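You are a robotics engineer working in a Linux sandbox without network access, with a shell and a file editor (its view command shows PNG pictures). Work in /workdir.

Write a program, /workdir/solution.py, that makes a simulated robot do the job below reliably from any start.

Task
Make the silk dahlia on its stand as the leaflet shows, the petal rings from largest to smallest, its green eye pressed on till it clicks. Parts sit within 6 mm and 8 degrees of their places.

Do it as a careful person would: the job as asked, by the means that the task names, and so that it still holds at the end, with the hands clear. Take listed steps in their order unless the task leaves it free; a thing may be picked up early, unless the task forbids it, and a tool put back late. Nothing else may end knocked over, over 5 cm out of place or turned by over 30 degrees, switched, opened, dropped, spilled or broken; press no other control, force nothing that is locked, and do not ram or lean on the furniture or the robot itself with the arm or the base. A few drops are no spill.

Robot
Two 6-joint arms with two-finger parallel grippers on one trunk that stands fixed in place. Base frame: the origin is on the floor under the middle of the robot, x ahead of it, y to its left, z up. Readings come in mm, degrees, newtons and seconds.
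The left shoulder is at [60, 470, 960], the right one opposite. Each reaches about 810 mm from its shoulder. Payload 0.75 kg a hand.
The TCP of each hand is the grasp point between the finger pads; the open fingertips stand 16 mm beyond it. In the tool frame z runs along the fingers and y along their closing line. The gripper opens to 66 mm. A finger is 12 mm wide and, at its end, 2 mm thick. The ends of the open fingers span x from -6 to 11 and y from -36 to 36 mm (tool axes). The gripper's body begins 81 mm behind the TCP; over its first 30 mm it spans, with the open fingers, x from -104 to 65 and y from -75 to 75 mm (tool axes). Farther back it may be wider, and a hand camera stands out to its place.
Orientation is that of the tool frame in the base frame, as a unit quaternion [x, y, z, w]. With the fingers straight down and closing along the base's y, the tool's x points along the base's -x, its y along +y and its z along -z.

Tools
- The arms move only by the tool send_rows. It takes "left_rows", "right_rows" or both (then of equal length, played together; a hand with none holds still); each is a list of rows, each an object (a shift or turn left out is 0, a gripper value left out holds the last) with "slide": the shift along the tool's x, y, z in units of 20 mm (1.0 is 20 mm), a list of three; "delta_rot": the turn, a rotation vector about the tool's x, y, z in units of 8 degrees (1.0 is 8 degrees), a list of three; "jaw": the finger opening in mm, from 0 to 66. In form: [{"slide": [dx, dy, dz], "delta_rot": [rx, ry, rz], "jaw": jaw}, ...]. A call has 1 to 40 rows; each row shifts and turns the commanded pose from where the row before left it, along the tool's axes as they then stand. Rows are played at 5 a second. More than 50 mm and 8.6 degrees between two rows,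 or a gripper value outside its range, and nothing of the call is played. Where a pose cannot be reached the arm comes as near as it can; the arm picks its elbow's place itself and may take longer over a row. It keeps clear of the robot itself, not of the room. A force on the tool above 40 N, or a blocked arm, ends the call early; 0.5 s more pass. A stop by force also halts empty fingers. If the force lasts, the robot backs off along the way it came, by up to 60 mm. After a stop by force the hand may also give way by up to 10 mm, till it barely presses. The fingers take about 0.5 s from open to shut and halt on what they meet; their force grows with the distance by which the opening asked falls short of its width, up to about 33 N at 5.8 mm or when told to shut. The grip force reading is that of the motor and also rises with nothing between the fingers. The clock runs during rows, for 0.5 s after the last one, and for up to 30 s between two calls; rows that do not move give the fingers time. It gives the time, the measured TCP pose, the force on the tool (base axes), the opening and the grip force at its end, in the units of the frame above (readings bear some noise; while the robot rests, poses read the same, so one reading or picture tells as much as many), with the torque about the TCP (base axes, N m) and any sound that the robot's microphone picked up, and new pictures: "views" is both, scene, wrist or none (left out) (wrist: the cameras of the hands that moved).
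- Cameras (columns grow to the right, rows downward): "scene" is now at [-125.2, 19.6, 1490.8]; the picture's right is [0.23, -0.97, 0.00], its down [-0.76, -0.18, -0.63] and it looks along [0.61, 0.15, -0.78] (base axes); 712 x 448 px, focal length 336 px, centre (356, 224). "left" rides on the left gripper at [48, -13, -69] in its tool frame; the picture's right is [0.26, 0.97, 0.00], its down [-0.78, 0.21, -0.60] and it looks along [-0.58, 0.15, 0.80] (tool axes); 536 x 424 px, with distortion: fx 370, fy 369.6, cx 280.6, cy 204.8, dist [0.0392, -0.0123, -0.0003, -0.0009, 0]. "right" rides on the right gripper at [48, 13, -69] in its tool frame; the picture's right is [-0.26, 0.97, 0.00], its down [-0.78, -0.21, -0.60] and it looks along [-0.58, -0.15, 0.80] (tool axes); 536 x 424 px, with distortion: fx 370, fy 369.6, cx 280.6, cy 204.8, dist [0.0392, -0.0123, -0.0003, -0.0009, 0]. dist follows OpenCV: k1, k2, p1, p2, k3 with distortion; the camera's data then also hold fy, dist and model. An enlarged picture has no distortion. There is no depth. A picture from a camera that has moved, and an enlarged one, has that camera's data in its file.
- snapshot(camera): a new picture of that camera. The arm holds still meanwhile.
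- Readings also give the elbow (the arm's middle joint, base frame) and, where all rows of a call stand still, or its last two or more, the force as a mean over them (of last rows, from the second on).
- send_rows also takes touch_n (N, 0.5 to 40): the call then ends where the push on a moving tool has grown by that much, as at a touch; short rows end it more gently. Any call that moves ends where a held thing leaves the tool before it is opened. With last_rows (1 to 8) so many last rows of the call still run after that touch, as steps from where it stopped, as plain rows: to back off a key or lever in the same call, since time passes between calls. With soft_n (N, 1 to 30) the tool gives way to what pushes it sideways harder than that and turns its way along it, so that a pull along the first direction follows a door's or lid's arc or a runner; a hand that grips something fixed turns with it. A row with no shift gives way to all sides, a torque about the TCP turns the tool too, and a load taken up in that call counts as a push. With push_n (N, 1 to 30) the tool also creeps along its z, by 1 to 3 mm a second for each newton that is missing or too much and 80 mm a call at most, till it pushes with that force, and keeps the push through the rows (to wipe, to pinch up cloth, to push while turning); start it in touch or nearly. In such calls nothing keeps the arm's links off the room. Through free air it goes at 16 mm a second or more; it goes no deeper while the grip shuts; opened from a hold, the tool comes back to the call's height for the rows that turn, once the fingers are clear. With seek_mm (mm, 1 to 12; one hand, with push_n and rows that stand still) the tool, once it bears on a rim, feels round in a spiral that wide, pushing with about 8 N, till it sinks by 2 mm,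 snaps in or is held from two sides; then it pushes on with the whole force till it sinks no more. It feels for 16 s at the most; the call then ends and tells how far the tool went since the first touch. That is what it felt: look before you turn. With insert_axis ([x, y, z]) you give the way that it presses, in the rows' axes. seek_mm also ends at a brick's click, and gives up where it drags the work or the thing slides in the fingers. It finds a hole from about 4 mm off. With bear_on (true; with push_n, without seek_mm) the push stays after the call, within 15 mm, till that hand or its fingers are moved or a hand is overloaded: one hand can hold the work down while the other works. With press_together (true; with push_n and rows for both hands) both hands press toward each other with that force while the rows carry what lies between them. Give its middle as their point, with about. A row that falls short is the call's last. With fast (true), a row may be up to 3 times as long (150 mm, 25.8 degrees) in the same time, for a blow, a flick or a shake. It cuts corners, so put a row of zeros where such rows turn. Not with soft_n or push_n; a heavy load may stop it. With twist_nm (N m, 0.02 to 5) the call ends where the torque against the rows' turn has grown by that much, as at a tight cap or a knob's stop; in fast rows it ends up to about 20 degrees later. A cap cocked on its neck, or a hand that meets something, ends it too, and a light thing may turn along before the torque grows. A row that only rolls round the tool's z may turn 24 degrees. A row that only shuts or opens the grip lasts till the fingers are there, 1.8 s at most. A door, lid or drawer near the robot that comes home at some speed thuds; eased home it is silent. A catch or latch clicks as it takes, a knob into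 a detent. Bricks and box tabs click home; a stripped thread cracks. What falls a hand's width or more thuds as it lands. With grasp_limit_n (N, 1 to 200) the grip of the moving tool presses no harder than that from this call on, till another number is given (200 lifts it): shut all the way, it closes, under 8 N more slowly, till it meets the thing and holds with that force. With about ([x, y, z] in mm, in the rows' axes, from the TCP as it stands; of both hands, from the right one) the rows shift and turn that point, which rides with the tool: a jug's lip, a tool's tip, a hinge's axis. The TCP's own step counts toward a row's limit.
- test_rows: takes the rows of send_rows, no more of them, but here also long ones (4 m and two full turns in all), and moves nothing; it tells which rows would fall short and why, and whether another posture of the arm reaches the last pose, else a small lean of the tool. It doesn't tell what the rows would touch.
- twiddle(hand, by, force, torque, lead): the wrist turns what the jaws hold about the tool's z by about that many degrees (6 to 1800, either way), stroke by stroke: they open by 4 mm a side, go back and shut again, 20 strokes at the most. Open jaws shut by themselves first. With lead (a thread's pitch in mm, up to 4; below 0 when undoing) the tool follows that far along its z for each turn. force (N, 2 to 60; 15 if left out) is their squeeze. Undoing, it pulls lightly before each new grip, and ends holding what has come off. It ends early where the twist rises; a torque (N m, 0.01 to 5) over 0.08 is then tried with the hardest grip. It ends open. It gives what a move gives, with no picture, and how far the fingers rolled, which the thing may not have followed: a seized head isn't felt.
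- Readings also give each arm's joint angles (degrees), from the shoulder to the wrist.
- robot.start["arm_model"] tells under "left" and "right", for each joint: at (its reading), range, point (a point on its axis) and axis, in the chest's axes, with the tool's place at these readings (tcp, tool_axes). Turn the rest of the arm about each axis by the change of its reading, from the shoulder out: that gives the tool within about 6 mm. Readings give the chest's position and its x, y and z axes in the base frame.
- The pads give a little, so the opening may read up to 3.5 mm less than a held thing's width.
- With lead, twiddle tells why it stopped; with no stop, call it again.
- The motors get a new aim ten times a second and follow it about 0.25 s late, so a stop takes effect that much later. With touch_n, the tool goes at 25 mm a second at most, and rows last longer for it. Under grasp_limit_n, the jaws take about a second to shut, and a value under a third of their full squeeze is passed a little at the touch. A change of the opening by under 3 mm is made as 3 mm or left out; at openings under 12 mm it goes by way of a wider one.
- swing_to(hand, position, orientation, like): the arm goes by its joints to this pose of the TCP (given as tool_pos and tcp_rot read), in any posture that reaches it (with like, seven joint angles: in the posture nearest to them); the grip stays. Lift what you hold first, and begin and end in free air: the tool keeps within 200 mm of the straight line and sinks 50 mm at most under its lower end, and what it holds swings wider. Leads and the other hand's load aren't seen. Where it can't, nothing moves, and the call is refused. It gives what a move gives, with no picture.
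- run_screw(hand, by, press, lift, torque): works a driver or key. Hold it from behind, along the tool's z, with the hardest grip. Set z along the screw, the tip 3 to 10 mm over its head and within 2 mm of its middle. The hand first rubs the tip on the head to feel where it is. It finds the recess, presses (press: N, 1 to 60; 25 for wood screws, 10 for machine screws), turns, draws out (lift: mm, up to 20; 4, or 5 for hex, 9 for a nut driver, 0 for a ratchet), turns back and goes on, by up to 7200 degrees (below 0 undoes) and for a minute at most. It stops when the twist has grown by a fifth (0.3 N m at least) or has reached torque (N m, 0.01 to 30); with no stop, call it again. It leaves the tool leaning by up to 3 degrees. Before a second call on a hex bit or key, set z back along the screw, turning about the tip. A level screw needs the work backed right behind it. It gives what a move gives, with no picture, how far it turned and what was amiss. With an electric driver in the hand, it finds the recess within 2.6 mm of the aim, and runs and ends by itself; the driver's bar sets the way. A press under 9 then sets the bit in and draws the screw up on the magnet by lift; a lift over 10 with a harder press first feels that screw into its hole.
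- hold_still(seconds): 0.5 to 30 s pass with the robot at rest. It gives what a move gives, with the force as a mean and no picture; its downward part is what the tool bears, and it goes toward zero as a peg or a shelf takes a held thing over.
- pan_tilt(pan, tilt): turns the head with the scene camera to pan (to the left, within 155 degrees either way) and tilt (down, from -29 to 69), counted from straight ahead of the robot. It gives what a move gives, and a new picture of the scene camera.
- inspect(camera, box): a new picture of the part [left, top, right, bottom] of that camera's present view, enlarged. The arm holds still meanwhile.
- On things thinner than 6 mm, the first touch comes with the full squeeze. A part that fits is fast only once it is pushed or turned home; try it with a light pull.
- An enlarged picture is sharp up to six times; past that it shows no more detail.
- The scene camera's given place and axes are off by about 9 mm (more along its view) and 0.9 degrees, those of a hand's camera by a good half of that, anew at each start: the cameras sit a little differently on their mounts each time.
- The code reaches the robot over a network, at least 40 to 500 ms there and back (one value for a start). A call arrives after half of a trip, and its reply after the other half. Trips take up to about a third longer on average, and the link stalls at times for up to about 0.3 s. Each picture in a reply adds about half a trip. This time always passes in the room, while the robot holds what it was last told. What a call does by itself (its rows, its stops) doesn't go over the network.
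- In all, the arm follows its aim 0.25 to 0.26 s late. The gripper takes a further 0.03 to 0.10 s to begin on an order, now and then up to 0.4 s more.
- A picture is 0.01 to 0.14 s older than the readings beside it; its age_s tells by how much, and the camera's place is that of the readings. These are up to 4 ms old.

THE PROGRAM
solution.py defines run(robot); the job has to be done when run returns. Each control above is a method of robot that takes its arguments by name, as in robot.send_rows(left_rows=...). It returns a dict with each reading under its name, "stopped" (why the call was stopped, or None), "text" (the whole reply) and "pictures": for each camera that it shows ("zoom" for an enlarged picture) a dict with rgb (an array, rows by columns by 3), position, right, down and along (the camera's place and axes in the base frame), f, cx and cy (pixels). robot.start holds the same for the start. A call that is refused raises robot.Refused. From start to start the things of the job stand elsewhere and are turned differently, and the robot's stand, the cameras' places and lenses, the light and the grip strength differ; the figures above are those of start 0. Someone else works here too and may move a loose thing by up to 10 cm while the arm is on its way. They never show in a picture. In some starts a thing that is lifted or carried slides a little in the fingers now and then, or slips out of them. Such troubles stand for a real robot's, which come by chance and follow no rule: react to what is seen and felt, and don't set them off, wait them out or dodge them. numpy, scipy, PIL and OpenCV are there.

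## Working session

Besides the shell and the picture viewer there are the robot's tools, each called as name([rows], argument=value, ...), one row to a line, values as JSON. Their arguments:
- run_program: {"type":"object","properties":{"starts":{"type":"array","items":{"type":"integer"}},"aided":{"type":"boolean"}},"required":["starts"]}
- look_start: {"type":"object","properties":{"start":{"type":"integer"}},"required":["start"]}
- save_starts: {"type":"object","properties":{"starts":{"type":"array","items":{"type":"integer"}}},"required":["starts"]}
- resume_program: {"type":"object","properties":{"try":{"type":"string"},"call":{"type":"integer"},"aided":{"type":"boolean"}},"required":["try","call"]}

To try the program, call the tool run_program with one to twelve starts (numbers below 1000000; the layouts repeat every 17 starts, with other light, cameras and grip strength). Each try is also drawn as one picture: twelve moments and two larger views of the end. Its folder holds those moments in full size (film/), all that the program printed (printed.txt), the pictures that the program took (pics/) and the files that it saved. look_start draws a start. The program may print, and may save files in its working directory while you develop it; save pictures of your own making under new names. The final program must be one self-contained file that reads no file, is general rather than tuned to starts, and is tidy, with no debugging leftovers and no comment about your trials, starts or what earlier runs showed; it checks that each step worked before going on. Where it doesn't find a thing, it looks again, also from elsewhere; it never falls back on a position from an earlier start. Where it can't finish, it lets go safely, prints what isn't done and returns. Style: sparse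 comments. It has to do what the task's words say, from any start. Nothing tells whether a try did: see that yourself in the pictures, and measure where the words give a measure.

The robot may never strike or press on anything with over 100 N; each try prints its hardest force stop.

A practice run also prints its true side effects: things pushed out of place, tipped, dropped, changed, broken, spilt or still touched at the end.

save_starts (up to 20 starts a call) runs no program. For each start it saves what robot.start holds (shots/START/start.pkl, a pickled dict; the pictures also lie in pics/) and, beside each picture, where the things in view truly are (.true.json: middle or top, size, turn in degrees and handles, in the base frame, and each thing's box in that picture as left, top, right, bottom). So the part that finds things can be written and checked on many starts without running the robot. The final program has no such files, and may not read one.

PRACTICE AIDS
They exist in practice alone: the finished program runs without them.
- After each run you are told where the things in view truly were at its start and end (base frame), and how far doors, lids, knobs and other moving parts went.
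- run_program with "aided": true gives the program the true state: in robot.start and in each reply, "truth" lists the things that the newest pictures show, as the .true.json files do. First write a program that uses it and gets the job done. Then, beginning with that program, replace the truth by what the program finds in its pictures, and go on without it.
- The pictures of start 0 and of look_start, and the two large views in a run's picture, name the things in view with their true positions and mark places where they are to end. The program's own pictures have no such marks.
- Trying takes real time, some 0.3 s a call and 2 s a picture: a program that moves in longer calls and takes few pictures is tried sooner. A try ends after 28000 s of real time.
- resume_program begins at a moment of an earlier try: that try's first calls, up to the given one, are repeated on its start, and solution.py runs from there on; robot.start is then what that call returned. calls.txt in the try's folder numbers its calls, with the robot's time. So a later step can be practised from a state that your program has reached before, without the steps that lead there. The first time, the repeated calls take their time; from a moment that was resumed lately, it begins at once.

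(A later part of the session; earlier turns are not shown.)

```bash
cd /workdir && wc -l src/*.py && cat final.sh build.sh
```

```text
   309 src/a_motion.py
    90 src/b_plan.py
   131 src/c_view.py
   273 src/d_find.py
    55 src/dev.py
   155 src/e_hand.py
   205 src/f_table.py
   883 src/g_job.py
  2101 total
#!/bin/bash
# final build: no dev lines
cd /workdir; cat src/[a-y]_*.py | grep -v -E '^\s*(if .*: )?note\(|# dev$' > solution.py; python3 -m py_compile solution.py && grep -n -E "note|print\(" solution.py; wc solution.py
#!/bin/bash
# dev build: build.sh [run part]
cd /workdir; cat src/[a-y]_*.py "$@" src/dev.py > solution.py; python3 -m py_compile solution.py
```

```bash
cd /workdir && cat src/g_job.py
```

```text
TRIES = 12
PRESS = 26


class Part:
    """A loose part. Depths count down from the top of its hub; `outside` is the depth of a grip round the whole of it."""

    def __init__(self, name, colour, size, length, face=6.4, rim=0, lean=60, outside=None):
        self.name, self.colour, self.size, self.length, self.face, self.rim = name, colour, size, length, face, rim
        self.leans = np.arange(lean, -1, -3)
        self.outside = outside is not None
        self.depth = outside if self.outside else 6.1 if length < 10 else 7.7
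        self.width = size if self.outside else 13
        self.jaw = min(size + 12, 66) if self.outside else 22
        self.place, self.seen_axis, self.leaves = None, None, np.zeros(3)
        self.tried, self.ruled_out, self.too_small = [], [], []

    def doubts(self, place):
        return sum(norm(place - out) < 20 for out in self.ruled_out)

    def grip_point(self, hand):
        return hand.tip - ([2, 0, 1.5] if self.colour in ("leaf", "lime") else [0, 0, 2] if self.outside else [4.6, 0, 0.8])


def leaflet_parts():
    return [Part("first leaf collar", "leaf", 124, 18, face=5.9, lean=65),
            Part("second leaf collar", "leaf", 124, 18, face=5.9, lean=65),
            Part("calyx", "green", 48, 12, lean=50),
            Part("124 mm ring", "pink", 124, 9, rim=3, lean=44),
            Part("110 mm ring", "pink", 110, 9, rim=11, lean=44),
            Part("96 mm ring", "pink", 96, 9, rim=15, lean=39),
            Part("82 mm ring", "pink", 82, 9, rim=17, lean=33),
            Part("62 mm ring", "pink", 62, 9, rim=19, outside=-11),
            Part("48 mm ring", "cream", 48, 9, rim=15, outside=-8),
            Part("stamen crown", "yellow", 30, 9, face=8.55, rim=5, outside=-1),
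            Part("eye", "lime", 16, 14, outside=4.7)]


class Job:
    def __init__(self, robot):
        self.robot = robot
        self.setbacks = Trouble, robot.Refused, ValueError, cv2.error  # the last two from a fit to a useless picture
        self.hands = [Hand(robot, name) for name in HANDS]
        self.stem, self.parts = Part("stem", "green", 13, STEM_LENGTH), leaflet_parts()
        self.cups, (self.crown, self.eye) = self.parts[-4:-2], self.parts[-2:]
        self.loose = [self.stem, *self.parts]
        self.head = self.table = self.tabletop = self.stand = self.block = self.tip = self.leaves = self.offered = None
        self.walls, self.tries = [], 0
        self.aligned = self.stem_taken = self.clicked = False

    def other(self, hand):
        return self.hands[hand is self.hands[0]]

    def seat(self, part):
        """How far below the stem's tip the top of a part belongs."""
        return KNOB - sum(below.length for below in self.parts[:self.parts.index(part) + 1])

    def flower(self):
        """The stand and what is on it as posts: x, y, radius, top."""
        posts = [] if self.stand is None else [(*self.stand[:2], 52, self.stand[2])]
        if self.tip is not None:
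            posts.append((*self.tip[:2], 6, self.tip[2] + 5))
            if self.under_leaves():
                return posts + [(*(self.tip + self.leaves * out)[:2], 13, self.tip[2] - KNOB + 10) for out in (-46, -22, 22, 46)]
            posts += [(*self.tip[:2], part.size / 2 + 2, self.tip[2] - self.seat(part) + part.rim)
                      for part in self.parts if part not in self.loose]
        return posts

    def under_leaves(self):
        """Whether a part has fallen onto the stand, below the leaves on the stem."""
        part = self.offered
        return part in self.parts[1:3] and part.place is not None and STAND_TOP < part.place[2] < self.tip[2] - KNOB + 12

    def holder(self, doubt=0):
        """The block that the stem comes in, as posts."""
        posts = [] if self.block is None else [(*self.block[:2], 22, self.block[2])]
        return posts if self.stem.place is None else [*posts, (*self.stem.place[:2], 8 + doubt, self.stem.place[2])]

    def others(self, part):
        """The other loose parts, as posts."""
        return [(*other.place[:2], min(other.size / 2, 50), other.place[2] + other.rim)
                for other in self.parts if other in self.loose and other is not part and other.place is not None]

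    def posts(self):
        return self.walls + self.flower() + self.holder(12 if self.aligned else 45)

    def take_stock(self, table, parts):
        """Give these parts their places, where the map shows them."""
        table.open &= self.tabletop & ~table.covered(self.walls)
        if self.stand is None:
            self.stand = table.stand(np.r_[np.mean(AREA, 1), STAND_TOP], 700)
        table.open &= ~table.covered([(x, y, radius + 5, top + 5) for x, y, radius, top in self.flower()])
        if self.stem in parts:
            self.stem.place = tip = table.standing_stem()
            if self.stem_taken and (tip is None or min(norm((tip - hole)[:2]) for hole in (self.block, self.stand)) > 30):
                self.stem.place = table.lying_stem()
            elif tip is not None and not self.stem_taken:
                self.block = tip - UP * 146
        known = [(*part.place[:2], part.size / 3, part.place[2]) for part in self.parts if part.place is not None]
        table.open &= ~table.covered(known)
        for part, places in table.find([part for part in parts if part is not self.stem], self.holder()).items():
            taken = [other.place for other in self.parts if other.place is not None and other.colour in ("leaf", "green")]
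            places = [place for place in places if part.doubts(place) < 2 and all(norm(other - place) > 20 for other in taken)]
            part.place = min(places, key=part.doubts, default=None)

    def survey(self):
        """Find the things on the table with the head's camera."""
        hand = min(self.hands, key=lambda hand: hand.p[2])
        self.go(hand, hand.parking())
        self.robot.tag = 'survey'  # dev
        table = self.table = Table(self.head.tiles())
        self.robot.snapshot(camera='scene'); self.robot.tag = None  # dev
        if self.tip is None:
            self.tabletop, self.walls = table.top(), table.leaflet()
        self.stand = self.stand if self.aligned else None
        old = [part.place for part in self.loose]  # dev
        for part in self.loose:
            part.place = None
        self.take_stock(table, [part for part in self.loose if all(hand.load is not part for hand in self.hands)])
        for part, o in zip(self.loose, old):  # dev
            if part.place is None or o is not None and norm(o - part.place) > 25: note('SURVEY', part.name, o, part.place)

    def follow_stand(self):
        """Where the head's camera shows the stand elsewhere, a hand's camera decides."""
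        seen = self.table.stand(self.stand, 130)
        if seen is not None and norm(seen - self.stand) > 10:
            what, old = ("stand's hole", self.stand) if self.tip is None else ("stem's tip", self.tip)
            hand = min(self.hands, key=lambda hand: (hand.load is not None, norm(seen - hand.shoulder)))
            self.face(hand, old + seen - self.stand, 220, 40)
            shift = self.sight_level(hand, what, old + seen - self.stand, 45) - old
            note('NOTE stand moved', seen - self.stand, shift)
            if norm(shift) > 7:
                self.stand, self.tip = self.stand + shift, None if self.tip is None else self.tip + shift
                self.survey()

    def search(self, found):
        """Look over the table with the hands' cameras till something is found."""
        for x, y in ((600, 90), (380, 130), (560, 400), (380, 400)):
            for hand in self.hands:
                if found():
                    return
                spot = np.array([x, y * hand.side, TABLE])
                note('NOTE search', spot)
                try:
                    self.face(hand, spot, 340, 35)
                except Trouble:
                    continue
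                missing = [part for part in self.loose if part.place is None and all(h.load is not part for h in self.hands)]
                self.take_stock(Table([hand.look(spot, 400)]), missing)

    def search_flower(self, part):
        """Look for a part that has fallen into the flower or onto the stand; gives the hand to take it out."""
        heights = [self.tip[2] - self.seat(part) + 12] + [STAND_TOP + part.length] * (part in self.parts[1:3])
        for height, hand in itertools.product(heights, self.hands[::1 if self.tries % 2 else -1]):
            part.place = np.r_[self.tip[:2], height]
            try:
                part.place, axis = self.locate(hand, part)
            except Trouble:
                continue
            note('NOTE in flower', part.place - self.tip, axis)
            side = across(part.place - self.tip, UP) if self.under_leaves() else axis
            hand = sorted(self.hands, key=lambda hand: angle(side, hand.shoulder - part.place))[self.tries % 3 == 0]
            if self.under_leaves() and axis[2] < 0.9:
                self.turn_over(hand, part, part.place, axis)
                raise Trouble(f"the {part.name} lay tipped on the stand")
            return hand
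        part.place = None

    def need(self, part):
        """Find a part; gives the hand to take it, the farther one where the nearer doesn't serve."""
        if part.place is None:
            self.survey()
        if part is self.offered and (part.place is None or part.doubts(part.place)):
            hand = self.search_flower(part)
            if hand:
                return hand
        self.search(lambda: part.place is not None)
        if part.place is None:
            part.ruled_out.clear()
            raise Trouble(f"the {part.name} is not to be seen")
        near, far = sorted(self.hands, key=lambda hand: norm(part.place - hand.shoulder))
        serves = self.tries % 4 != 3 and self.can_place(near, part)
        return near if serves or norm((part.place - far.shoulder)[:2]) > 690 else far

    def go(self, hand, q, **options):
        other = self.other(hand)
        if norm(other.q - other.parking()) > 8:
            other.follow(route(other, other.parking(), self.posts() + shadow(hand), other.load_balls()))
        hand.follow(route(hand, q, self.posts(), hand.load_balls()), **options)

    def rate(self, hand, spots, point, R, load=NOTHING):
        """The cost of bringing a point of the tool to each of the spots, for many tool axes."""
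        rated = [rate_poses(hand, spot - R @ point, R, self.posts(), load) for spot in spots]
        rolls = np.array([q[:, 5] for q, _ in rated])
        return np.max([cost for _, cost in rated], 0) + np.ptp(rolls, 0) / 20 + np.abs(rolls[0]) / 150

    def stance(self, hand, spots, point, R, extra=0.0, load=NOTHING):
        cost = self.rate(hand, spots, point, R, load) + extra
        if np.isinf(cost.min()):
            raise Trouble(f"a place is out of the {hand.hand} hand's reach")
        return R[np.argmin(cost)]

    def face(self, hand, target, distance, lean=23, axis=UP):
        """Bring the hand's camera before the target; at a lean of 23 it looks along the axis."""
        point = hand.before_camera(distance)
        R, leans = leanings(axis, np.arange(-12, 64, 5))
        extra = np.abs(leans - lean) / 4 + norm(hand.ik(target - R @ point, R) - hand.q) / 100
        R = self.stance(hand, [target], point, R, extra, OPEN_FINGERS)
        self.go(hand, hand.ik(target - R @ point, R), jaw=None if hand.load else 60, rest=2)

    def sight(self, hand, what, guess, spread, axis=UP):
        """Find a feature of the stem or the stand, first in a wide picture if need be."""
        shape, detail, least, fits = FEATURES[what]
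        if spread > 10:
            guess = find_shape(hand.look(guess, spread + 6), guess, [axis], shape, detail, spread, fits)[0]
        view = hand.look(guess, 9)
        point, _, share = find_shape(view, guess, [axis], shape, detail, min(spread, 10), fits)
        if share < 0.8: note('   sight', what, point, 'share %.2f' % share)
        if share < least - 0.15 * (hand.load is self.stem):
            raise Trouble(f"the {what} is not where it was expected")
        return view, point

    def sight_level(self, hand, what, guess, spread):
        """A feature's place from one view, where its height is known."""
        view, point = self.sight(hand, what, guess, spread)
        return view.on_plane(view.project(point), guess)

    def measure(self, hand, what, guess, spread, distance=140):
        """A feature's place from two views."""
        rays = []
        for lean in (48, 20):
            self.face(hand, guess, distance, lean)
            view, guess = self.sight(hand, what, guess, spread)
            rays.append((view.eye, guess - view.eye))
            spread = 6
        return crossing(rays)[0] if angle(rays[0][1], rays[1][1]) > 12 else guess

    def outline(self, hand, part):
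        """The top and axis of the crown or the stem, however it lies, from its outline in slanting views."""
        planes, ways = [], unit(UP + heading(hand.q[0] + 20 * self.tries + np.array([180, 300, 60, 120, 240, 0])))
        clear = gap_to(part.place + ways[:, None] * np.arange(25, 100, 10)[:, None], self.posts()).min(1)
        for way in ways[np.argsort(-np.minimum(clear, 15), kind="stable")]:
            if len(planes) < 3:
                try:
                    self.face(hand, part.place, 160 + part.length / 2, axis=way)
                except Trouble:
                    continue
                found = outline_planes(hand.look(part.place, 50 + part.length / 2), part.colour, part.place)
                planes += [found] * (len(found) > 5)
        if len(planes) > 1:
            top, axis, off = fit_outline(np.vstack(planes), PROFILES[part.colour], part.place)
            note('outline', len(planes), top, axis, 'off %.2f' % off)
            if off < 0.4 + part.length / 100:
                return top, axis
        part.ruled_out.append(part.place)
        raise Trouble(f"the {part.name} is not where it was seen")

    def calibrate(self, hand):
        """Learn the arm's and its camera's errors by looking at one hub from many postures."""
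        hand.forget()
        self.need(self.stem)
        near = sorted((part for part in self.parts[2:9] if part.place is not None),
                      key=lambda part: abs(norm(part.place[:2] - hand.shoulder[:2]) - 470))
        if not near:
            raise Trouble("no petal ring is to be seen")
        part = near[self.tries % min(len(near), 3)]
        spot, biases, misses = part.place, [], 0
        for q in viewing_poses(hand, spot, self.posts(), 11):
            self.go(hand, q, jaw=60, rest=3)
            poses, mark = self.hub(hand, part, spot, UP, 35 if hand.sightings else 55 + 5 * self.tries, 45)
            biases.append(hand.view.bias)
            misses = 0 if mark > 0.6 else misses + 1
            if misses == 3:
                break
            if not misses:
                spot, scatter = hand.fit_errors(poses[0][0])
< truncated lines 279-584 >
...      fit = (hand.margin(q) > 0) & (clearance(hand, q, self.walls + self.holder(), NOTHING) > 3)
        note('NOTE draw out', np.argmax(fit), fit.any())
        if fit.any():
            hand.move(hand.p + shifts[np.argmax(fit)], step=8)

    def well_held(self, hand):
        """The pads have to cover enough of a hub or the eye, but not reach down to where the stamens will be."""
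        part, (top, axis) = hand.load, hand.held
        if part.outside and part is not self.eye or abs(lean_of(axis)) > 75:
            return True
        covered, reached = hand.tip[2] - top[2], (top - hand.tip + [5, 0, 0]) @ axis
        note('   covered %.1f reached %.1f' % (covered, reached))
        leeway = self.tries / 2
        return covered > 2.8 - leeway and (reached < 10 + leeway if part is self.eye else reached > 5.3 - leeway)

    def pick(self, hand, part):
        for _ in range(4 * (part is self.crown and part.place[2] < STAND_TOP)):
            top, axis = self.outline(hand, part)
            self.offered, part.place = None, top
            if axis[2] > 0.55:
                break
            self.turn_over(hand, part, top, axis)
        top, axis = self.locate(hand, part)
        if top[2] < STAND_TOP:
            self.offered = None
        if not self.offered and part.size > 62:
            with contextlib.suppress(Trouble):
                self.face(hand, top, 220, axis=axis)
        if not self.offered and part.size > 62 and part.colour == "pink":
            span = petal_span(hand.look(top, 80), top + 0.7 * part.rim * axis, axis)
            note('span', part.size, span)
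            if span < part.size - 15:
                part.too_small.append(part.place)
                raise Trouble(f"a smaller ring lies where the {part.name} was expected")
        under, way = self.under_leaves(), self.grasp(hand, part, top, axis)
        if under:
            self.draw_out(hand)
        hand.move(hand.p + unit(UP - way) * 28, step=8, rest=2)
        self.in_hand(hand)

    def in_hand(self, hand):
        """Measure how the part sits in the fingers; gives the lower end of its bore, and its axis."""
        part, (top, axis) = hand.load, hand.held
        if hand.width < 0.6 * part.width:
            raise Trouble(f"the {part.name} is not in the fingers")
        poses, mark = self.hub(hand, part, hand.at(top), hand.R @ axis, 6, 28)
        if mark < 0.4:
            poses, mark = self.hub(hand, part, hand.at(top), hand.R @ axis, 16, 28 if part is self.eye else 56)
        if mark < 0.4:
            raise Trouble(f"the {part.name} sits badly in the fingers")
        seen, seen_axis = min(poses, key=lambda pose: angle(pose[1], hand.R @ axis))
        sight, square = unit(seen - hand.view.eye) @ hand.R, part is self.eye or not part.outside
        seen_axis, earlier = seen_axis @ hand.R, part.seen_axis
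        held = (seen - hand.p) @ hand.R, likely_axis(seen_axis, sight, axis, 0.015 if part is self.eye else 0.006, square)
        if part is self.eye:
            likely = unit(seen_axis + earlier) if earlier is not None and angle(seen_axis, earlier) < 3 else held[1]
            held, part.seen_axis = (held[0] + 5 * (likely - seen_axis), likely), seen_axis
        note('in hand', held[0], 'moved %.1f turned %.1f' % (norm(held[0] - top), angle(held[1], axis)), 'lean %.1f side %.1f' % (lean_of(held[1]), np.degrees(held[1][1])), 'seen %.1f %.1f' % (lean_of(seen_axis), np.degrees(seen_axis[1])), 'mark %.2f' % mark, hand.width)
        hand.held = held
        return held[0] - held[1] * part.length, held[1]

    def bring_over(self, hand, part):
        """Carry the held part to just above the stem's tip; gives the lower end of its bore."""
        for tilt in (3.5, 4, 5, 6) if part is self.eye else (6, 6, 6):
            top, axis = hand.held
            end = top - axis * part.length
            R = leanings(UP, [lean_of(axis)])[0]
            R = R @ turn_onto(axis, R[0].T @ UP)
            extra = self.askew(R @ part.leaves) if part.colour == "leaf" else 0.0
            R = self.stance(hand, [self.tip + UP * 40, self.tip - UP * 12], end, R, extra)
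            if part.colour == "leaf" and self.leaves is not None: note('askew', angle(R @ part.leaves, self.leaves))
            self.go(hand, hand.ik(self.tip + UP * 40 - R @ end, R), rest=2)
            end, now = self.in_hand(hand)
            if angle(now, axis) < 8:
                R = turn_onto(R @ now, UP) @ R
                hand.move(self.tip + UP * 22 - R @ end, R, 6)
                hand.lower(self.tip, end, [15, 10, 7, 5])
                end, now = self.in_hand(hand)
                if angle(hand.R @ now, UP) < tilt:
                    hand.hover(self.tip, end, 3.5, 0.5)
                    return end
        raise Trouble(f"the {part.name} doesn't keep still in the fingers")

    def slide_on(self, hand, part, end):
        """Lower the part along the stem, and let it go once the tip shows through it."""
        if not hand.sink(self.tip, end, 3):
            return False
        least = part.length + (-2 if part is self.crown else 1)
        deep = least if part.outside else min(45, self.seat(part) + part.length - 8)
        hand.lower(self.tip, end, np.linspace(-5, -deep, int(deep / 7) + 2)[1:])
        through = hand.sink(self.tip, end, least)
        share = find_shape(hand.look(self.tip, 9), self.tip, [UP], tip_lines, 0.14, 6, is_green)[2]
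        note('down', hand.at(end) - self.tip, hand.force, 'share %.2f' % share)
        return through and share > 0.55

    def press_on(self, hand, part, end):
        """Push the eye till it clicks; False if it lands beside the tip. If it jams, it is left on the tip."""
        hand.heard_click = False
        try:
            hand.sink(self.tip, end, 1.5)
            for _ in range(25):
                depth = (self.tip - hand.at(end))[2]
                if hand.heard_click or hand.force[2] > (PRESS if depth > 3.5 else 8.5):
                    break
                hand.creep(self.tip - UP * (depth + 3), end, within=0.8 if depth > 2.5 else 5)
        finally:
            self.clicked = hand.heard_click
        note('pressed', hand.at(end) - self.tip, hand.force)
        if depth > 5 and not self.clicked:
            hand.move(hand.p + UP * (depth - 5))
        return self.clicked or depth > 3.5 and angle(hand.R @ self.in_hand(hand)[1], UP) < 12

    def press_again(self):
        """Take a new grip on the eye where it sits on the tip."""
        hand = min(self.hands, key=lambda hand: self.placing_costs(hand, self.eye)[1].min())
        self.eye.place = self.tip + UP * 9
        self.grasp(hand, self.eye, self.locate(hand, self.eye)[0], UP)
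        end = self.in_hand(hand)[0]
        self.tip = np.r_[hand.at(end)[:2], self.tip[2]]
        if not self.press_on(hand, self.eye, end):
            raise Trouble("the eye doesn't go on")
        self.let_go(hand, end)

    def is_on(self, part):
        """Whether the part's top shows on the stem at the height where it belongs."""
        def hub_lines(view, top, axis):
            return np.vstack([circle_lines(top, axis, radius, 96) for radius in (3, part.face)])

        axis = unit(self.tip - self.stand + UP * 17)
        top = self.tip - axis * (-4 if part is self.eye else self.seat(part))
        for hand in sorted(self.hands, key=lambda hand: norm(hand.p - top)) * 2:
            self.face(hand, top, 170, 55)
            if part is self.eye:
                poses, share = self.eye_pose(hand, top, UP, 6, 14)
                seen = poses[0][0]
            else:
                seen, _, share = find_shape(hand.look(top, 18), top, [UP], hub_lines, 0.4, 12, tilt=1)
            seen, miss = crossing([(hand.view.eye, seen - hand.view.eye), (top, axis)])
            note('top', part.name, 'dz %.1f miss %.1f share %.2f' % (seen[2] - top[2], miss, share))
            aside, low, high = (4, -8, 14) if part is self.eye else (2, -part.length / 2, 7)
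            least = 0.5 if part in self.cups else 0.6 if part.outside else 0.42
            if share > least and miss < aside and low < seen[2] - top[2] < high:
                return True
            if part is not self.eye:
                with contextlib.suppress(Trouble):
                    self.face(hand, self.tip, 130)
                    self.sight_tip(hand)
        return False

    def put_on(self, part):
        if not (part is self.offered and self.is_on(part)):
            self.thread(self.need(part), part)
        elif part is self.eye and not self.clicked:
            self.press_again()
        if part is self.eye and not self.clicked:
            raise Trouble("the eye has not clicked")
        if not self.is_on(part):
            raise Trouble(f"the {part.name} is not seen in its place")
        self.loose.remove(part)
        self.offered = None

    def thread(self, hand, part):
        direct = self.can_place(hand, part) and part.place[2] < STAND_TOP
        if direct:
            if part is self.parts[1]:
                self.sight_leaves(hand)
            self.find_tip(hand, part)
        self.pick(hand, part)
        if not (direct and -20 < lean_of(hand.held[1]) < 75):
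            raise Trouble(f"the {part.name} has to be taken anew")
        self.offered = part
        for _ in range(4):
            end = self.bring_over(hand, part)
            if (self.press_on if part is self.eye else self.slide_on)(hand, part, end):
                break
            note('MISS', hand.at(end) - self.tip, hand.force)
            hand.look(hand.at(hand.held[0]), 12)
            hand.move(hand.p + UP * (self.tip[2] + 25 - hand.at(end)[2]), step=8)
            self.face(self.other(hand), self.tip, 130)
            self.sight_tip(self.other(hand))
        else:
            raise Trouble(f"the {part.name} doesn't go on the stem")
        self.let_go(hand, end)

    def let_go(self, hand, end):
        """Open only a little, so that no finger catches in the petals, and rise over the tip."""
        part = hand.load
        hand.release(max(hand.width, part.width) + {self.eye: 4, self.crown: 3}.get(part, 6))
        if part is self.eye:
            hand.move(hand.p + UP * 14 - unit(across(hand.R[:, 0], UP)) * 14, step=5)
        hand.move(hand.p + UP * (self.tip[2] + 30 - hand.at(end)[2]), step=12)

    def resting_pose(self, hand, middle):
        """A free spot for the middle of the held part and tool axes that set it near upright; the stem is laid flat."""
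        part, (top, axis) = hand.load, hand.held
        R = leanings(UP, np.arange(-80, 81, 2))[0][::3]
        rim = np.vstack([circle(top + axis * part.rim, axis, part.size / 2), circle(top - axis * part.length, axis, 8)])
        lifts = UP * -((rim - middle) @ R[:, 2].T).min(0)[:, None]
        tilts = np.abs(angle(R @ axis, UP) - 90 * (part is self.stem))
        hands = [hand] if self.can_place(hand, part) else self.hands
        best = np.inf, None, None
        spots = self.table.free_spots(hands, max(part.size, part.length) / 2, self.others(part), self.posts())
        for rank, spot in enumerate(spots):
            if rank / 2 > best[0]:
                break
            outward = (R @ axis) @ unit(across(spot - hand.shoulder, UP))
            cost = self.rate(hand, [spot + lifts, spot + lifts + UP * 40], middle, R)
            cost += tilts / 2 + 30 * np.maximum(outward + 0.2, 0) + rank / 2
            if cost.min() < best[0]:
                best = cost.min(), spot + lifts[np.argmin(cost)], R[np.argmin(cost)]
        if np.isinf(best[0]):
            raise Trouble(f"there is no room to put the {part.name} down")
        return best[1:]

    def set_down(self, hand):
        middle = hand.held[0] - hand.held[1] * hand.load.length / 2
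        spot, R = self.resting_pose(hand, middle)
        note('set down', hand.load.name, spot, 'tilt %.0f' % angle(R @ hand.held[1], UP))
        self.go(hand, hand.ik(spot + UP * 45 - R @ middle, R))
        hand.move(spot + UP * 15 - R @ middle, R, 8)
        hand.lower(spot, middle, [10, 6, 3, 1, 0, -1, -2])
        hand.release(min(hand.width + 14, 66))
        self.offered = None
        return spot

    def back_off(self, hand):
        """Go straight up, over the stem's tip if that is near."""
        fingers = hand.at(hand.tip)
        near = self.tip is not None and norm((fingers - self.tip)[:2]) < 70
        try:
            hand.rise(np.clip(self.tip[2] + 40 - fingers[2], 35, 90) if near else 35)
        except Trouble:
            hand.move(hand.p - heading(hand.q[0]) * 40, step=10)

    def come_free(self, hand):
        """Back off; fingers that are empty, or have shut on the stem or the fixed eye, open first."""
        hand.grip(None)
        at_stem = self.tip is not None and norm((hand.at(hand.tip) - self.tip)[:2]) < 25
        if hand.width < (7 if at_stem else 2) or hand.load is self.eye and self.clicked:
            hand.load = None
        if not hand.load:
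            hand.grip(max(hand.width, 22))
        self.back_off(hand)

    def recover(self):
        for hand in self.hands:
            self.come_free(hand)
            if hand.load and hand.load is not self.stem:
                self.set_down(hand)
                self.back_off(hand)
        self.survey()
        if self.aligned:
            self.follow_stand()

    def attempt(self, step, *args):
        print('==', step.__name__, [getattr(a, 'name', None) or a.hand for a in args])  # dev
        for self.tries in range(TRIES):
            try:
                if self.tries:
                    self.recover()
                return step(*args)
            except self.setbacks as trouble:
                reason = trouble
                note('TROUBLE', trouble if isinstance(trouble, Trouble) else _tb.format_exc())
        raise Trouble(reason)

    def work(self):
        for hand in self.hands:
            with contextlib.suppress(self.robot.Refused):
                hand.swing(PARK)
        self.head = Head(self.robot)
        self.attempt(self.survey)
        for hand in self.hands:
            self.attempt(self.calibrate, hand)
        self.attempt(self.align)
        self.attempt(self.set_stem)
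        for part in self.parts:
            self.attempt(self.put_on, part)

    def put_away(self, hand):
        """Put down what the hand still holds, and take it away."""
        for _ in range(4):
            with contextlib.suppress(*self.setbacks):
                self.come_free(hand)
                if hand.load:
                    self.set_down(hand)
                    self.back_off(hand)
                return hand.follow(route(hand, PARK, self.posts(), hand.load_balls()))
        print(f"The {hand.hand} hand could not be put away.")


def run(robot):
    job = Job(robot)
    try:
        job.work()
    except job.setbacks as trouble:
        print(f"Stopped, as {trouble}. Not in place: {', '.join(part.name for part in job.loose)}.")
    finally:
        for hand in sorted(job.hands, key=lambda hand: hand.load is None):
            job.put_away(hand)
```

```bash
cd /workdir && sed -n 275,590p src/g_job.py
```

```text
            if misses == 3:
                break
            if not misses:
                spot, scatter = hand.fit_errors(poses[0][0])
        note('calibrated', hand.hand, part.name, len(hand.sightings), hand.zero, 'scatter %.2f' % scatter if hand.sightings else '')
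        if len(hand.sightings) < 8 or scatter > 1.0:
            raise Trouble(f"the {part.name} did not serve to calibrate the {hand.hand} arm")
        hand.bias = np.median(biases, 0)
        self.go(hand, PARK + [0, 0, 0, 0, -15, 0])
        hand.find_fingertips()

    def align(self):
        """Both arms see the stand's hole; their distances to it tell what their waists are off by."""
        self.search(lambda: self.stand is not None)
        if self.stand is None:
            raise Trouble("the stand is not to be seen")
        seen = [self.measure(hand, "stand's hole", self.stand, 48 + 4 * self.tries) for hand in self.hands]
        if norm(self.measure(self.hands[0], "stand's hole", seen[0], 6) - seen[0]) > 4:
            raise Trouble("the stand has moved")
        ways = np.array([np.cross(UP, point - hand.shoulder)[:2] for point, hand in zip(seen, self.hands)])
        turns = np.degrees(np.linalg.solve((ways * [[1], [-1]]).T, (seen[1] - seen[0])[:2]))
        note('waists', turns, seen[0][2], seen[1][2])
        if np.abs(turns).max() > 4.5 or max(abs(point[2] - STAND_TOP) for point in seen) > 12:
            raise Trouble("the arms disagree about the stand")
        for hand, by, point in zip(self.hands, turns, seen):
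            hand.correct(hand.zero + [by, 0, 0, 0, 0, 0], UP * (STAND_TOP - point[2]))
        hole = np.r_[seen[1][:2] + ways[1] * np.radians(turns[1]), STAND_TOP]
        self.head.correct(self.stand, hole)
        self.stand, self.aligned = hole, True
        self.survey()

    def take_stem(self, hand):
        tip = self.stem.place
        self.face(hand, tip, 150, (50, 35, 62)[self.tries % 3])
        tip = self.sight_level(hand, "stem's tip", tip, 30 + 5 * self.tries)
        self.block, self.stem.place = tip - UP * 146, None
        point = hand.tip - [0, 0, 3]
        R = self.stance(hand, [tip - UP * 22, tip + UP * 40], point, leanings(UP, [44])[0])
        self.stem.place = tip
        self.go(hand, hand.ik(tip + UP * 23 - R @ point, R), jaw=60, rest=2)
        tip = self.sight_level(hand, "stem's tip", tip, 16)
        grip = tip - UP * 22
        hand.move(grip + UP * 16 - R @ point, R, 10, jaw=24)
        hand.lower(grip, point, [10, 6, 3, 1, 0, 0])
        note('stem', hand.at(point) - grip)
        self.lift_stem(hand, tip, UP)

    def take_lying_stem(self, hand):
        tip, axis = self.outline(hand, self.stem)
        tip[2] = max(tip[2], TABLE + 2.5)
        grip, point = tip - axis * 24, hand.tip - [0, 0, 1]
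        R, leans = leanings(axis, range(52, 69, 4))
        R = self.stance(hand, [grip, grip + UP * 40], point, R, 60 * np.abs(R[:, 2, 1]) + np.abs(leans - 60) / 2)
        self.go(hand, hand.ik(grip + UP * 45 - R @ point, R), jaw=30)
        hand.move(grip + UP * 20 - R @ point, R, 8)
        hand.reach_for(grip - UP * 2, point, 12, -UP)
        note('lying stem', hand.at(point) - grip, hand.force, 'lean', angle(-R[:, 2], axis))
        hand.unload()
        self.lift_stem(hand, tip, axis)

    def lift_stem(self, hand, tip, axis):
        hand.grip(0, grasp_limit_n=200)
        hand.load, self.stem.place, self.stem_taken = self.stem, None, True
        hand.held = (tip - hand.p) @ hand.R, unit(axis @ hand.R * [1, 0, 1])
        self.stem_in_hand(hand)
        hand.move(hand.p + UP * 55, step=8, rest=2)

    def stem_in_hand(self, hand):
        tip, axis = hand.held
        if not 2 < hand.width < 7:
            raise Trouble("the stem is not in the fingers")
        tip = hand.R.T @ (self.sight(hand, "stem's tip", hand.at(tip), 9, hand.R @ axis)[1] - hand.p)
        note('stem in hand', tip, hand.width)
        hand.held = tip, axis
        return tip - axis * STEM_LENGTH

    def find_foot(self, hand):
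        """The fingers hide the stem's foot from their own camera, so the other hand looks at it from two sides."""
        other, posts = self.other(hand), self.posts() + shadow(hand)
        point, R = other.before_camera(280), leanings(UP, range(55, 81, 5))[0]
        q, cost = rate_poses(other, self.stand + UP * 25 - R @ point, R, posts, OPEN_FINGERS)
        sights = unit(across(R @ (point - other.seat[0]), UP))
        skew = 10 / (1.02 - (sights @ sights.T) ** 2)
        tip, axis = hand.held
        low, rods = hand.at(tip - axis * (STEM_LENGTH - 25)), {}
        for _ in range(7):
            costs = cost + (skew[min(rods)] if rods else (cost + skew).min(1) + norm(q - other.q) / 200)
            k = np.argmin(costs)
            if len(rods) == 2 or np.isinf(costs[k]):
                break
            other.follow(route(other, q[k], posts, OPEN_FINGERS), jaw=60, rest=2)
            with contextlib.suppress(Trouble):
                spot = self.sight_level(other, "stand's hole", self.stand, 12) + low - self.stand
                rods[k] = find_rod(other.look(spot, 32), spot)
            cost[sights @ sights[k] > 0.99] = np.inf
        if len(rods) < 2:
            raise Trouble("the stem's foot is not to be seen over the stand's hole")
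        offsets, sides = zip(*rods.values())
        shift = np.linalg.lstsq(sides, offsets, rcond=None)[0]
        note('foot', shift, 'angle %.0f' % angle(*sides))
        hand.held = tip, unit((hand.at(tip) - low - shift) @ hand.R)
        return tip - hand.held[1] * STEM_LENGTH

    def plant_stem(self, hand):
        axis, end = hand.held[1], self.stem_in_hand(hand)
        R = self.stance(hand, [self.stand + UP * 40, self.stand - UP * 35], end, leanings(UP, [lean_of(axis)])[0])
        R = turn_onto(R @ axis, UP) @ R
        self.go(hand, hand.ik(self.stand + UP * 35 - R @ end, R), rest=2)
        for _ in range(8):
            guess, end = self.stem_in_hand(hand), self.find_foot(hand)
            R = turn_onto(hand.R @ hand.held[1], UP) @ hand.R
            hand.move(self.stand + UP * 18 - R @ end, R, 6)
            if norm(end - guess) < 3:
                hand.lower(self.stand, end, [13, 9, 6, 4])
                hand.hover(self.stand, end, 3, 0.7)
                if hand.sink(self.stand, end, 4):
                    hand.lower(self.stand, end, [-9, -15, -21, -26, -30], within=0.9)
                note('planted', hand.at(end) - self.stand, hand.force)
                if (hand.at(end) - self.stand)[2] < -22:
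                    break
                note('MISS')
                hand.move(hand.p + UP * (self.stand[2] + 20 - hand.at(end)[2]), step=8)
        else:
            raise Trouble("the stem doesn't go into the stand")
        hand.release(60)
        self.tip = self.stand + UP * TIP_HEIGHT
        hand.move(hand.p + UP * 45)

    def set_stem(self):
        hand = max(self.hands, key=lambda hand: hand.load is self.stem)
        if self.tip is None:
            if hand.load is None:
                hand = self.need(self.stem)
                (self.take_stem if self.stem.place[2] > STAND_TOP else self.take_lying_stem)(hand)
            self.plant_stem(hand)
        other = self.other(hand)
        tip = self.measure(hand, "stem's tip", self.tip, 10, 130)
        note('tip', tip - self.stand)
        if abs(tip[2] - self.stand[2] - TIP_HEIGHT) > 4:
            raise Trouble("the stem is not down in the stand")
        other.correct(other.zero, tip - self.measure(other, "stem's tip", tip, 9, 130))
        self.tip = tip
        self.loose.remove(self.stem)

    def hub(self, hand, part, spot, axis, spread, tilt):
        """Two poses (top, axis) of a part that one picture leaves open, and a mark up to 1."""
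        if part is self.eye:
            return self.eye_pose(hand, spot, axis, spread, tilt)
        stem = [] if self.tip is None else [(*self.tip[:2], 6, self.tip[2])]
        if spread > 6:
            poses, _ = find_bore(hand.look(spot, spread + 8), spot, axis, 3.0, part.face, spread, tilt, stem)
            spot, axis, tilt = *poses[0], 14
        return find_bore(hand.look(spot, 10), spot, axis, 3.0, part.face, 6, tilt, stem)

    def eye_pose(self, hand, top, axis, spread, tilt):
        middle = top - 7 * axis
        if spread > 6:
            middle = find_eye(hand.look(middle, spread + 10), middle, [axis], spread, 20)[0]
        view = hand.look(middle, 15)
        all_round = [UP, *unit(np.vstack([circle(UP * z, UP, 1, 8 if z else 12) for z in (0, 1, -1)]))]
        middle, axis, share = find_eye(view, middle, axes_round(axis, 14) if tilt < 30 else all_round, 6, 10)
        facing = axis @ unit(view.eye - middle)
        if tilt >= 30 and abs(facing) > 0.65:
            near = axis * np.sign(facing)
            axis = -near if find_bore(view, middle + 7 * near, near, 2.7, 7.4, 5, 14)[1] > 0.6 else near
            middle, axis, share = find_eye(view, middle, [axis], 4, 10)
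        return [(middle + 7 * axis, axis)] * 2, share

    def locate(self, hand, part):
        """The top and axis of a loose part, from two views that agree."""
        spot, found, ways = part.place, [], [UP, *unit(UP + circle(0, UP, 0.53 + 0.05 * self.tries, 6))]
        while ways:
            try:
                self.face(hand, spot, 150 if found else 180, axis=ways.pop(0))
            except Trouble:
                continue
            poses, mark = self.hub(hand, part, spot, UP, 12 if found else 40, 56)
            note('   view', poses[0][0] - part.place, 'tilt %.0f %.0f mark %.2f' % (angle(poses[0][1], UP), angle(poses[1][1], UP), mark))
            if mark < 0.5:
                continue
            sight = unit(hand.view.eye - poses[0][0])
            for (top, axis), (earlier, earlier_sight) in sorted(((a, b) for a in poses for b in found),
                                                                key=lambda pair: angle(pair[0][1], pair[1][0][1])):
                if angle(sight, earlier_sight) > 12 and angle(axis, earlier[1]) < 9 and norm(top - earlier[0]) < 6:
                    axis = unit(axis + earlier[1])
                    return top, UP * np.sign(axis[2]) if abs(axis[2]) > 0.997 else axis
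            found += [(pose, sight) for pose in poses]
            spot = poses[0][0] - (7 * (poses[0][1] - UP) if part is self.eye else 0)
            ways.sort(key=lambda way: min(angle(way, pose[1]) for pose in poses) + norm(way - heading(hand.q[0] + 180)) * 10)
        part.ruled_out.append(part.place)
        raise Trouble(f"the {part.name} is not where it was seen")

    def over_stem(self, part):
        return [self.tip + UP * (part.length - part.depth + height) for height in (40, -12)]

    def placing_costs(self, hand, part):
        R, leans = leanings(UP, part.leans)
        return R, self.rate(hand, self.over_stem(part), part.grip_point(hand), R) + np.abs(leans - min(40, leans[0] - 5)) / 6

    def can_place(self, hand, part):
        return part is self.stem or np.isfinite(self.placing_costs(hand, part)[1].min())

    def sight_tip(self, hand):
        self.tip = self.sight_level(hand, "stem's tip", self.tip, 25 if self.tries > 1 else 9)

    def sight_leaves(self, hand):
        top = self.tip - UP * self.seat(self.parts[0])
        self.face(hand, top, 230, 35)
        self.leaves = find_leaves(hand.look(top, 55), top, UP)
        note('leaves', np.degrees(np.arctan2(*self.leaves[1::-1])))

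    def find_tip(self, hand, part):
        """Measure the stem's tip from the posture in which the part is to go on."""
        R, costs = self.placing_costs(hand, part)
        R = R[np.argmin(costs)]
        self.go(hand, hand.ik(self.over_stem(part)[0] - R @ part.grip_point(hand), R), jaw=60, rest=2)
        self.sight_tip(hand)

    def askew(self, leaves):
        """The cost of leaves that don't point like those on the stem, as the leaflet has them."""
        off = 0.0 if self.leaves is None else 90 - np.abs(angle(leaves, self.leaves) - 90)
        return np.where(off > 7, np.inf if self.tries < 3 else off, off ** 2 / 12)

    def choose_grasp(self, hand, part, grip, axis, way):
        """Tool axes from which the part can be both taken and put on, else just taken, to be set down better."""
        point, R = part.grip_point(hand), leanings(axis, part.leans)[0]
        placing, costs = self.placing_costs(hand, part)
        costs = costs.reshape(len(part.leans), 1, -1)
        if part.colour == "leaf":
            part.leaves = find_leaves(hand.look(grip, 55), grip + axis * part.depth, axis)
            held = (part.leaves @ R).reshape(len(part.leans), -1, 3)
            costs = costs + self.askew(np.einsum("lpij,lgj->lgpi", placing.reshape(len(held), -1, 3, 3), held))
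        costs = np.broadcast_to(np.minimum(costs.min(2), 55), (len(costs), len(R) // len(costs))).ravel()
        if part in (self.crown, self.eye) or axis[2] < 0 or self.under_leaves():
            turning, leans = leanings(axis, np.outer([-1, 1], [90, 100, 135, 138, 141, 145]).ravel())
            R, costs = np.vstack([R, turning]), np.r_[costs, 60 + 4 * np.maximum(np.abs(leans) - 138, 0)]
        fingers = grip + np.einsum("nij,kj->nki", R, finger_cloud(part.jaw) + hand.tip - point)
        gap = np.minimum(gap_to(fingers, self.posts() + self.others(part)), fingers[..., 2] - TABLE + 9).min(1)
        costs = costs + (np.maximum(12 - gap, 0) / 3) ** 2
        if part is self.eye or axis[2] < 0.5:
            costs = costs + np.maximum(grip[2] - 6 - fingers[..., 2].min(1), 0) ** 2
        for closing in part.tried:
            costs = costs + 8 * np.abs(R[:, :, 1] @ closing) ** 8
        R = self.stance(hand, [grip, grip - way * 40], point, R, costs)
        part.tried.append(R[:, 1])
        return R

    def grasp(self, hand, part, top, axis):
        """Close the fingers on a part; gives the way they came."""
        depth = part.depth if axis[2] > -0.5 else part.length - part.depth
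        way = -UP if part is self.eye else -axis
        point, grip = part.grip_point(hand), top - axis * depth
        R = self.choose_grasp(hand, part, grip, axis, way)
        clear = part.rim + part.depth + 7 if part.outside else part.depth + 5
        self.go(hand, hand.ik(grip - way * (clear + 35) - R @ point, R), jaw=part.jaw)
        hand.move(grip - way * (clear + 10) - R @ point, R, 8, rest=2)
        poses, mark = self.hub(hand, part, top, axis, 6, 14)
        if mark < 0.4:
            raise Trouble(f"the {part.name} has moved")
        grip = poses[0][0] - (poses[0][1] if part is self.eye else axis) * depth
        for last in (False, False, True):
            short = hand.reach_for(grip, point, clear, way)
            note('at', hand.R.T @ (hand.at(point) - grip), 'up %.1f' % short, hand.force, 'tilt %.0f' % angle(axis, UP), 'lean %.0f' % angle(-R[:, 2], axis))
            if short > -2 or last or not part.outside:
                break
            hand.move(grip - way * (clear + 10) - R @ point, R, 8)
        if short > 3:
            raise Trouble(f"the fingers don't get at the {part.name}")
        hand.unload()
        hand.grip(0, grasp_limit_n=200 if part is self.eye else 10 if part.outside else 15)
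        if hand.width < 2 and part in self.cups and top[2] > BOARD + 13:
            hand.grip(part.jaw)
            self.turn_over(hand, part, top - axis * part.length, -axis)
            raise Trouble(f"the {part.name} lay upside down")
        hand.load, hand.held = part, (hand.R.T @ (grip + axis * depth - hand.p), hand.R.T @ axis)
        part.place, part.seen_axis, part.leaves = None, None, part.leaves @ hand.R
        self.in_hand(hand)
        if not self.well_held(hand):
            hand.release(part.jaw)
            raise Trouble(f"the grip on the {part.name} is poor")
        return way

    def turn_over(self, hand, part, top, axis):
        """Take a part that has tumbled from above, and set it down nearer to upright."""
        point, grip = part.grip_point(hand), top + axis * (part.rim - (2 if part in self.cups else 6))
        R, under = self.choose_grasp(hand, part, grip, axis, -UP), self.under_leaves()
        self.go(hand, hand.ik(grip + UP * 50 - R @ point, R), jaw=part.jaw)
        hand.move(grip + UP * 28 - R @ point, R, 8)
        hand.reach_for(grip, point, 18, -UP)
        note('turn over', hand.at(point) - grip, hand.force, 'lean %.0f' % lean_of(axis @ R))
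        hand.unload()
        hand.grip(0, grasp_limit_n=15)
        hand.load, hand.held, part.place = part, ((top - hand.p) @ hand.R, axis @ hand.R), None
        note('width', hand.width, hand.force)
        if under:
            self.draw_out(hand)
        self.back_off(hand)
        if hand.width < 10:
            raise Trouble(f"the {part.name} is not in the fingers")
        part.place = self.set_down(hand)
        self.back_off(hand)

    def draw_out(self, hand):
        """Bring the held part out from under the leaves, as far and as straight as the arm can."""
        hand.move(hand.p + UP * 5, step=3)
        aside = across(hand.at(hand.held[0]) - self.tip, UP)
        shifts = np.array([turn(UP * by) @ unit(aside) * (62 + hand.load.size / 2 - norm(aside)) * share
                           for share in (1, 0.7, 0.4) for by in (0, -25, 25, -50, 50)])
        q = hand.ik(hand.p + shifts, hand.R)
        fit = (hand.margin(q) > 0) & (clearance(hand, q, self.walls + self.holder(), NOTHING) > 3)
        note('NOTE draw out', np.argmax(fit), fit.any())
        if fit.any():
            hand.move(hand.p + shifts[np.argmax(fit)], step=8)

    def well_held(self, hand):
        """The pads have to cover enough of a hub or the eye, but not reach down to where the stamens will be."""
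```

```bash
cd /workdir && ls; ls runs | tail -8; ls start0/pics; cat tools/yaws.py; cat tools/collars.py
```

```text
__pycache__
build.sh
crowns.pkl
final.sh
lib0.py
pics
runs
shots
sizes.pkl
solution.py
src
start0
surveys.pkl
tools
082_start219
082_start220
082_start221
082_start222
082_start223
082_start224
082_start225
082_start226
000_left.json
000_left.png
000_right.json
000_right.png
000_scene.json
000_scene.png
import sys; sys.path.insert(0,'/workdir/tools')
from logs import *
start,log=load(sys.argv[1])
last=None
for e in log:
    t=e['r'].get('truth')
    if t:
        c=sorted((round(x['centre'][2]/6)*6,round(x['yaw']/2)*2) for x in t if 'collar' in x['name'])
        if c!=last and int(sys.argv[2])<e['n']<int(sys.argv[3]): print(e['n'],c,end='; ')
        last=c


_put = Job.put_on
def put_on(self, part):
    if part in self.parts[:2]:
        _put(self, part)
Job.put_on = put_on
```

```bash
cd /workdir && ./final.sh && cp solution.py /tmp/final_083.py
```

```text
1998:        print(f"The {hand.hand} hand could not be put away.")
2006:        print(f"Stopped, as {trouble}. Not in place: {', '.join(part.name for part in job.loose)}.")
  2009  12799 101105 solution.py
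```

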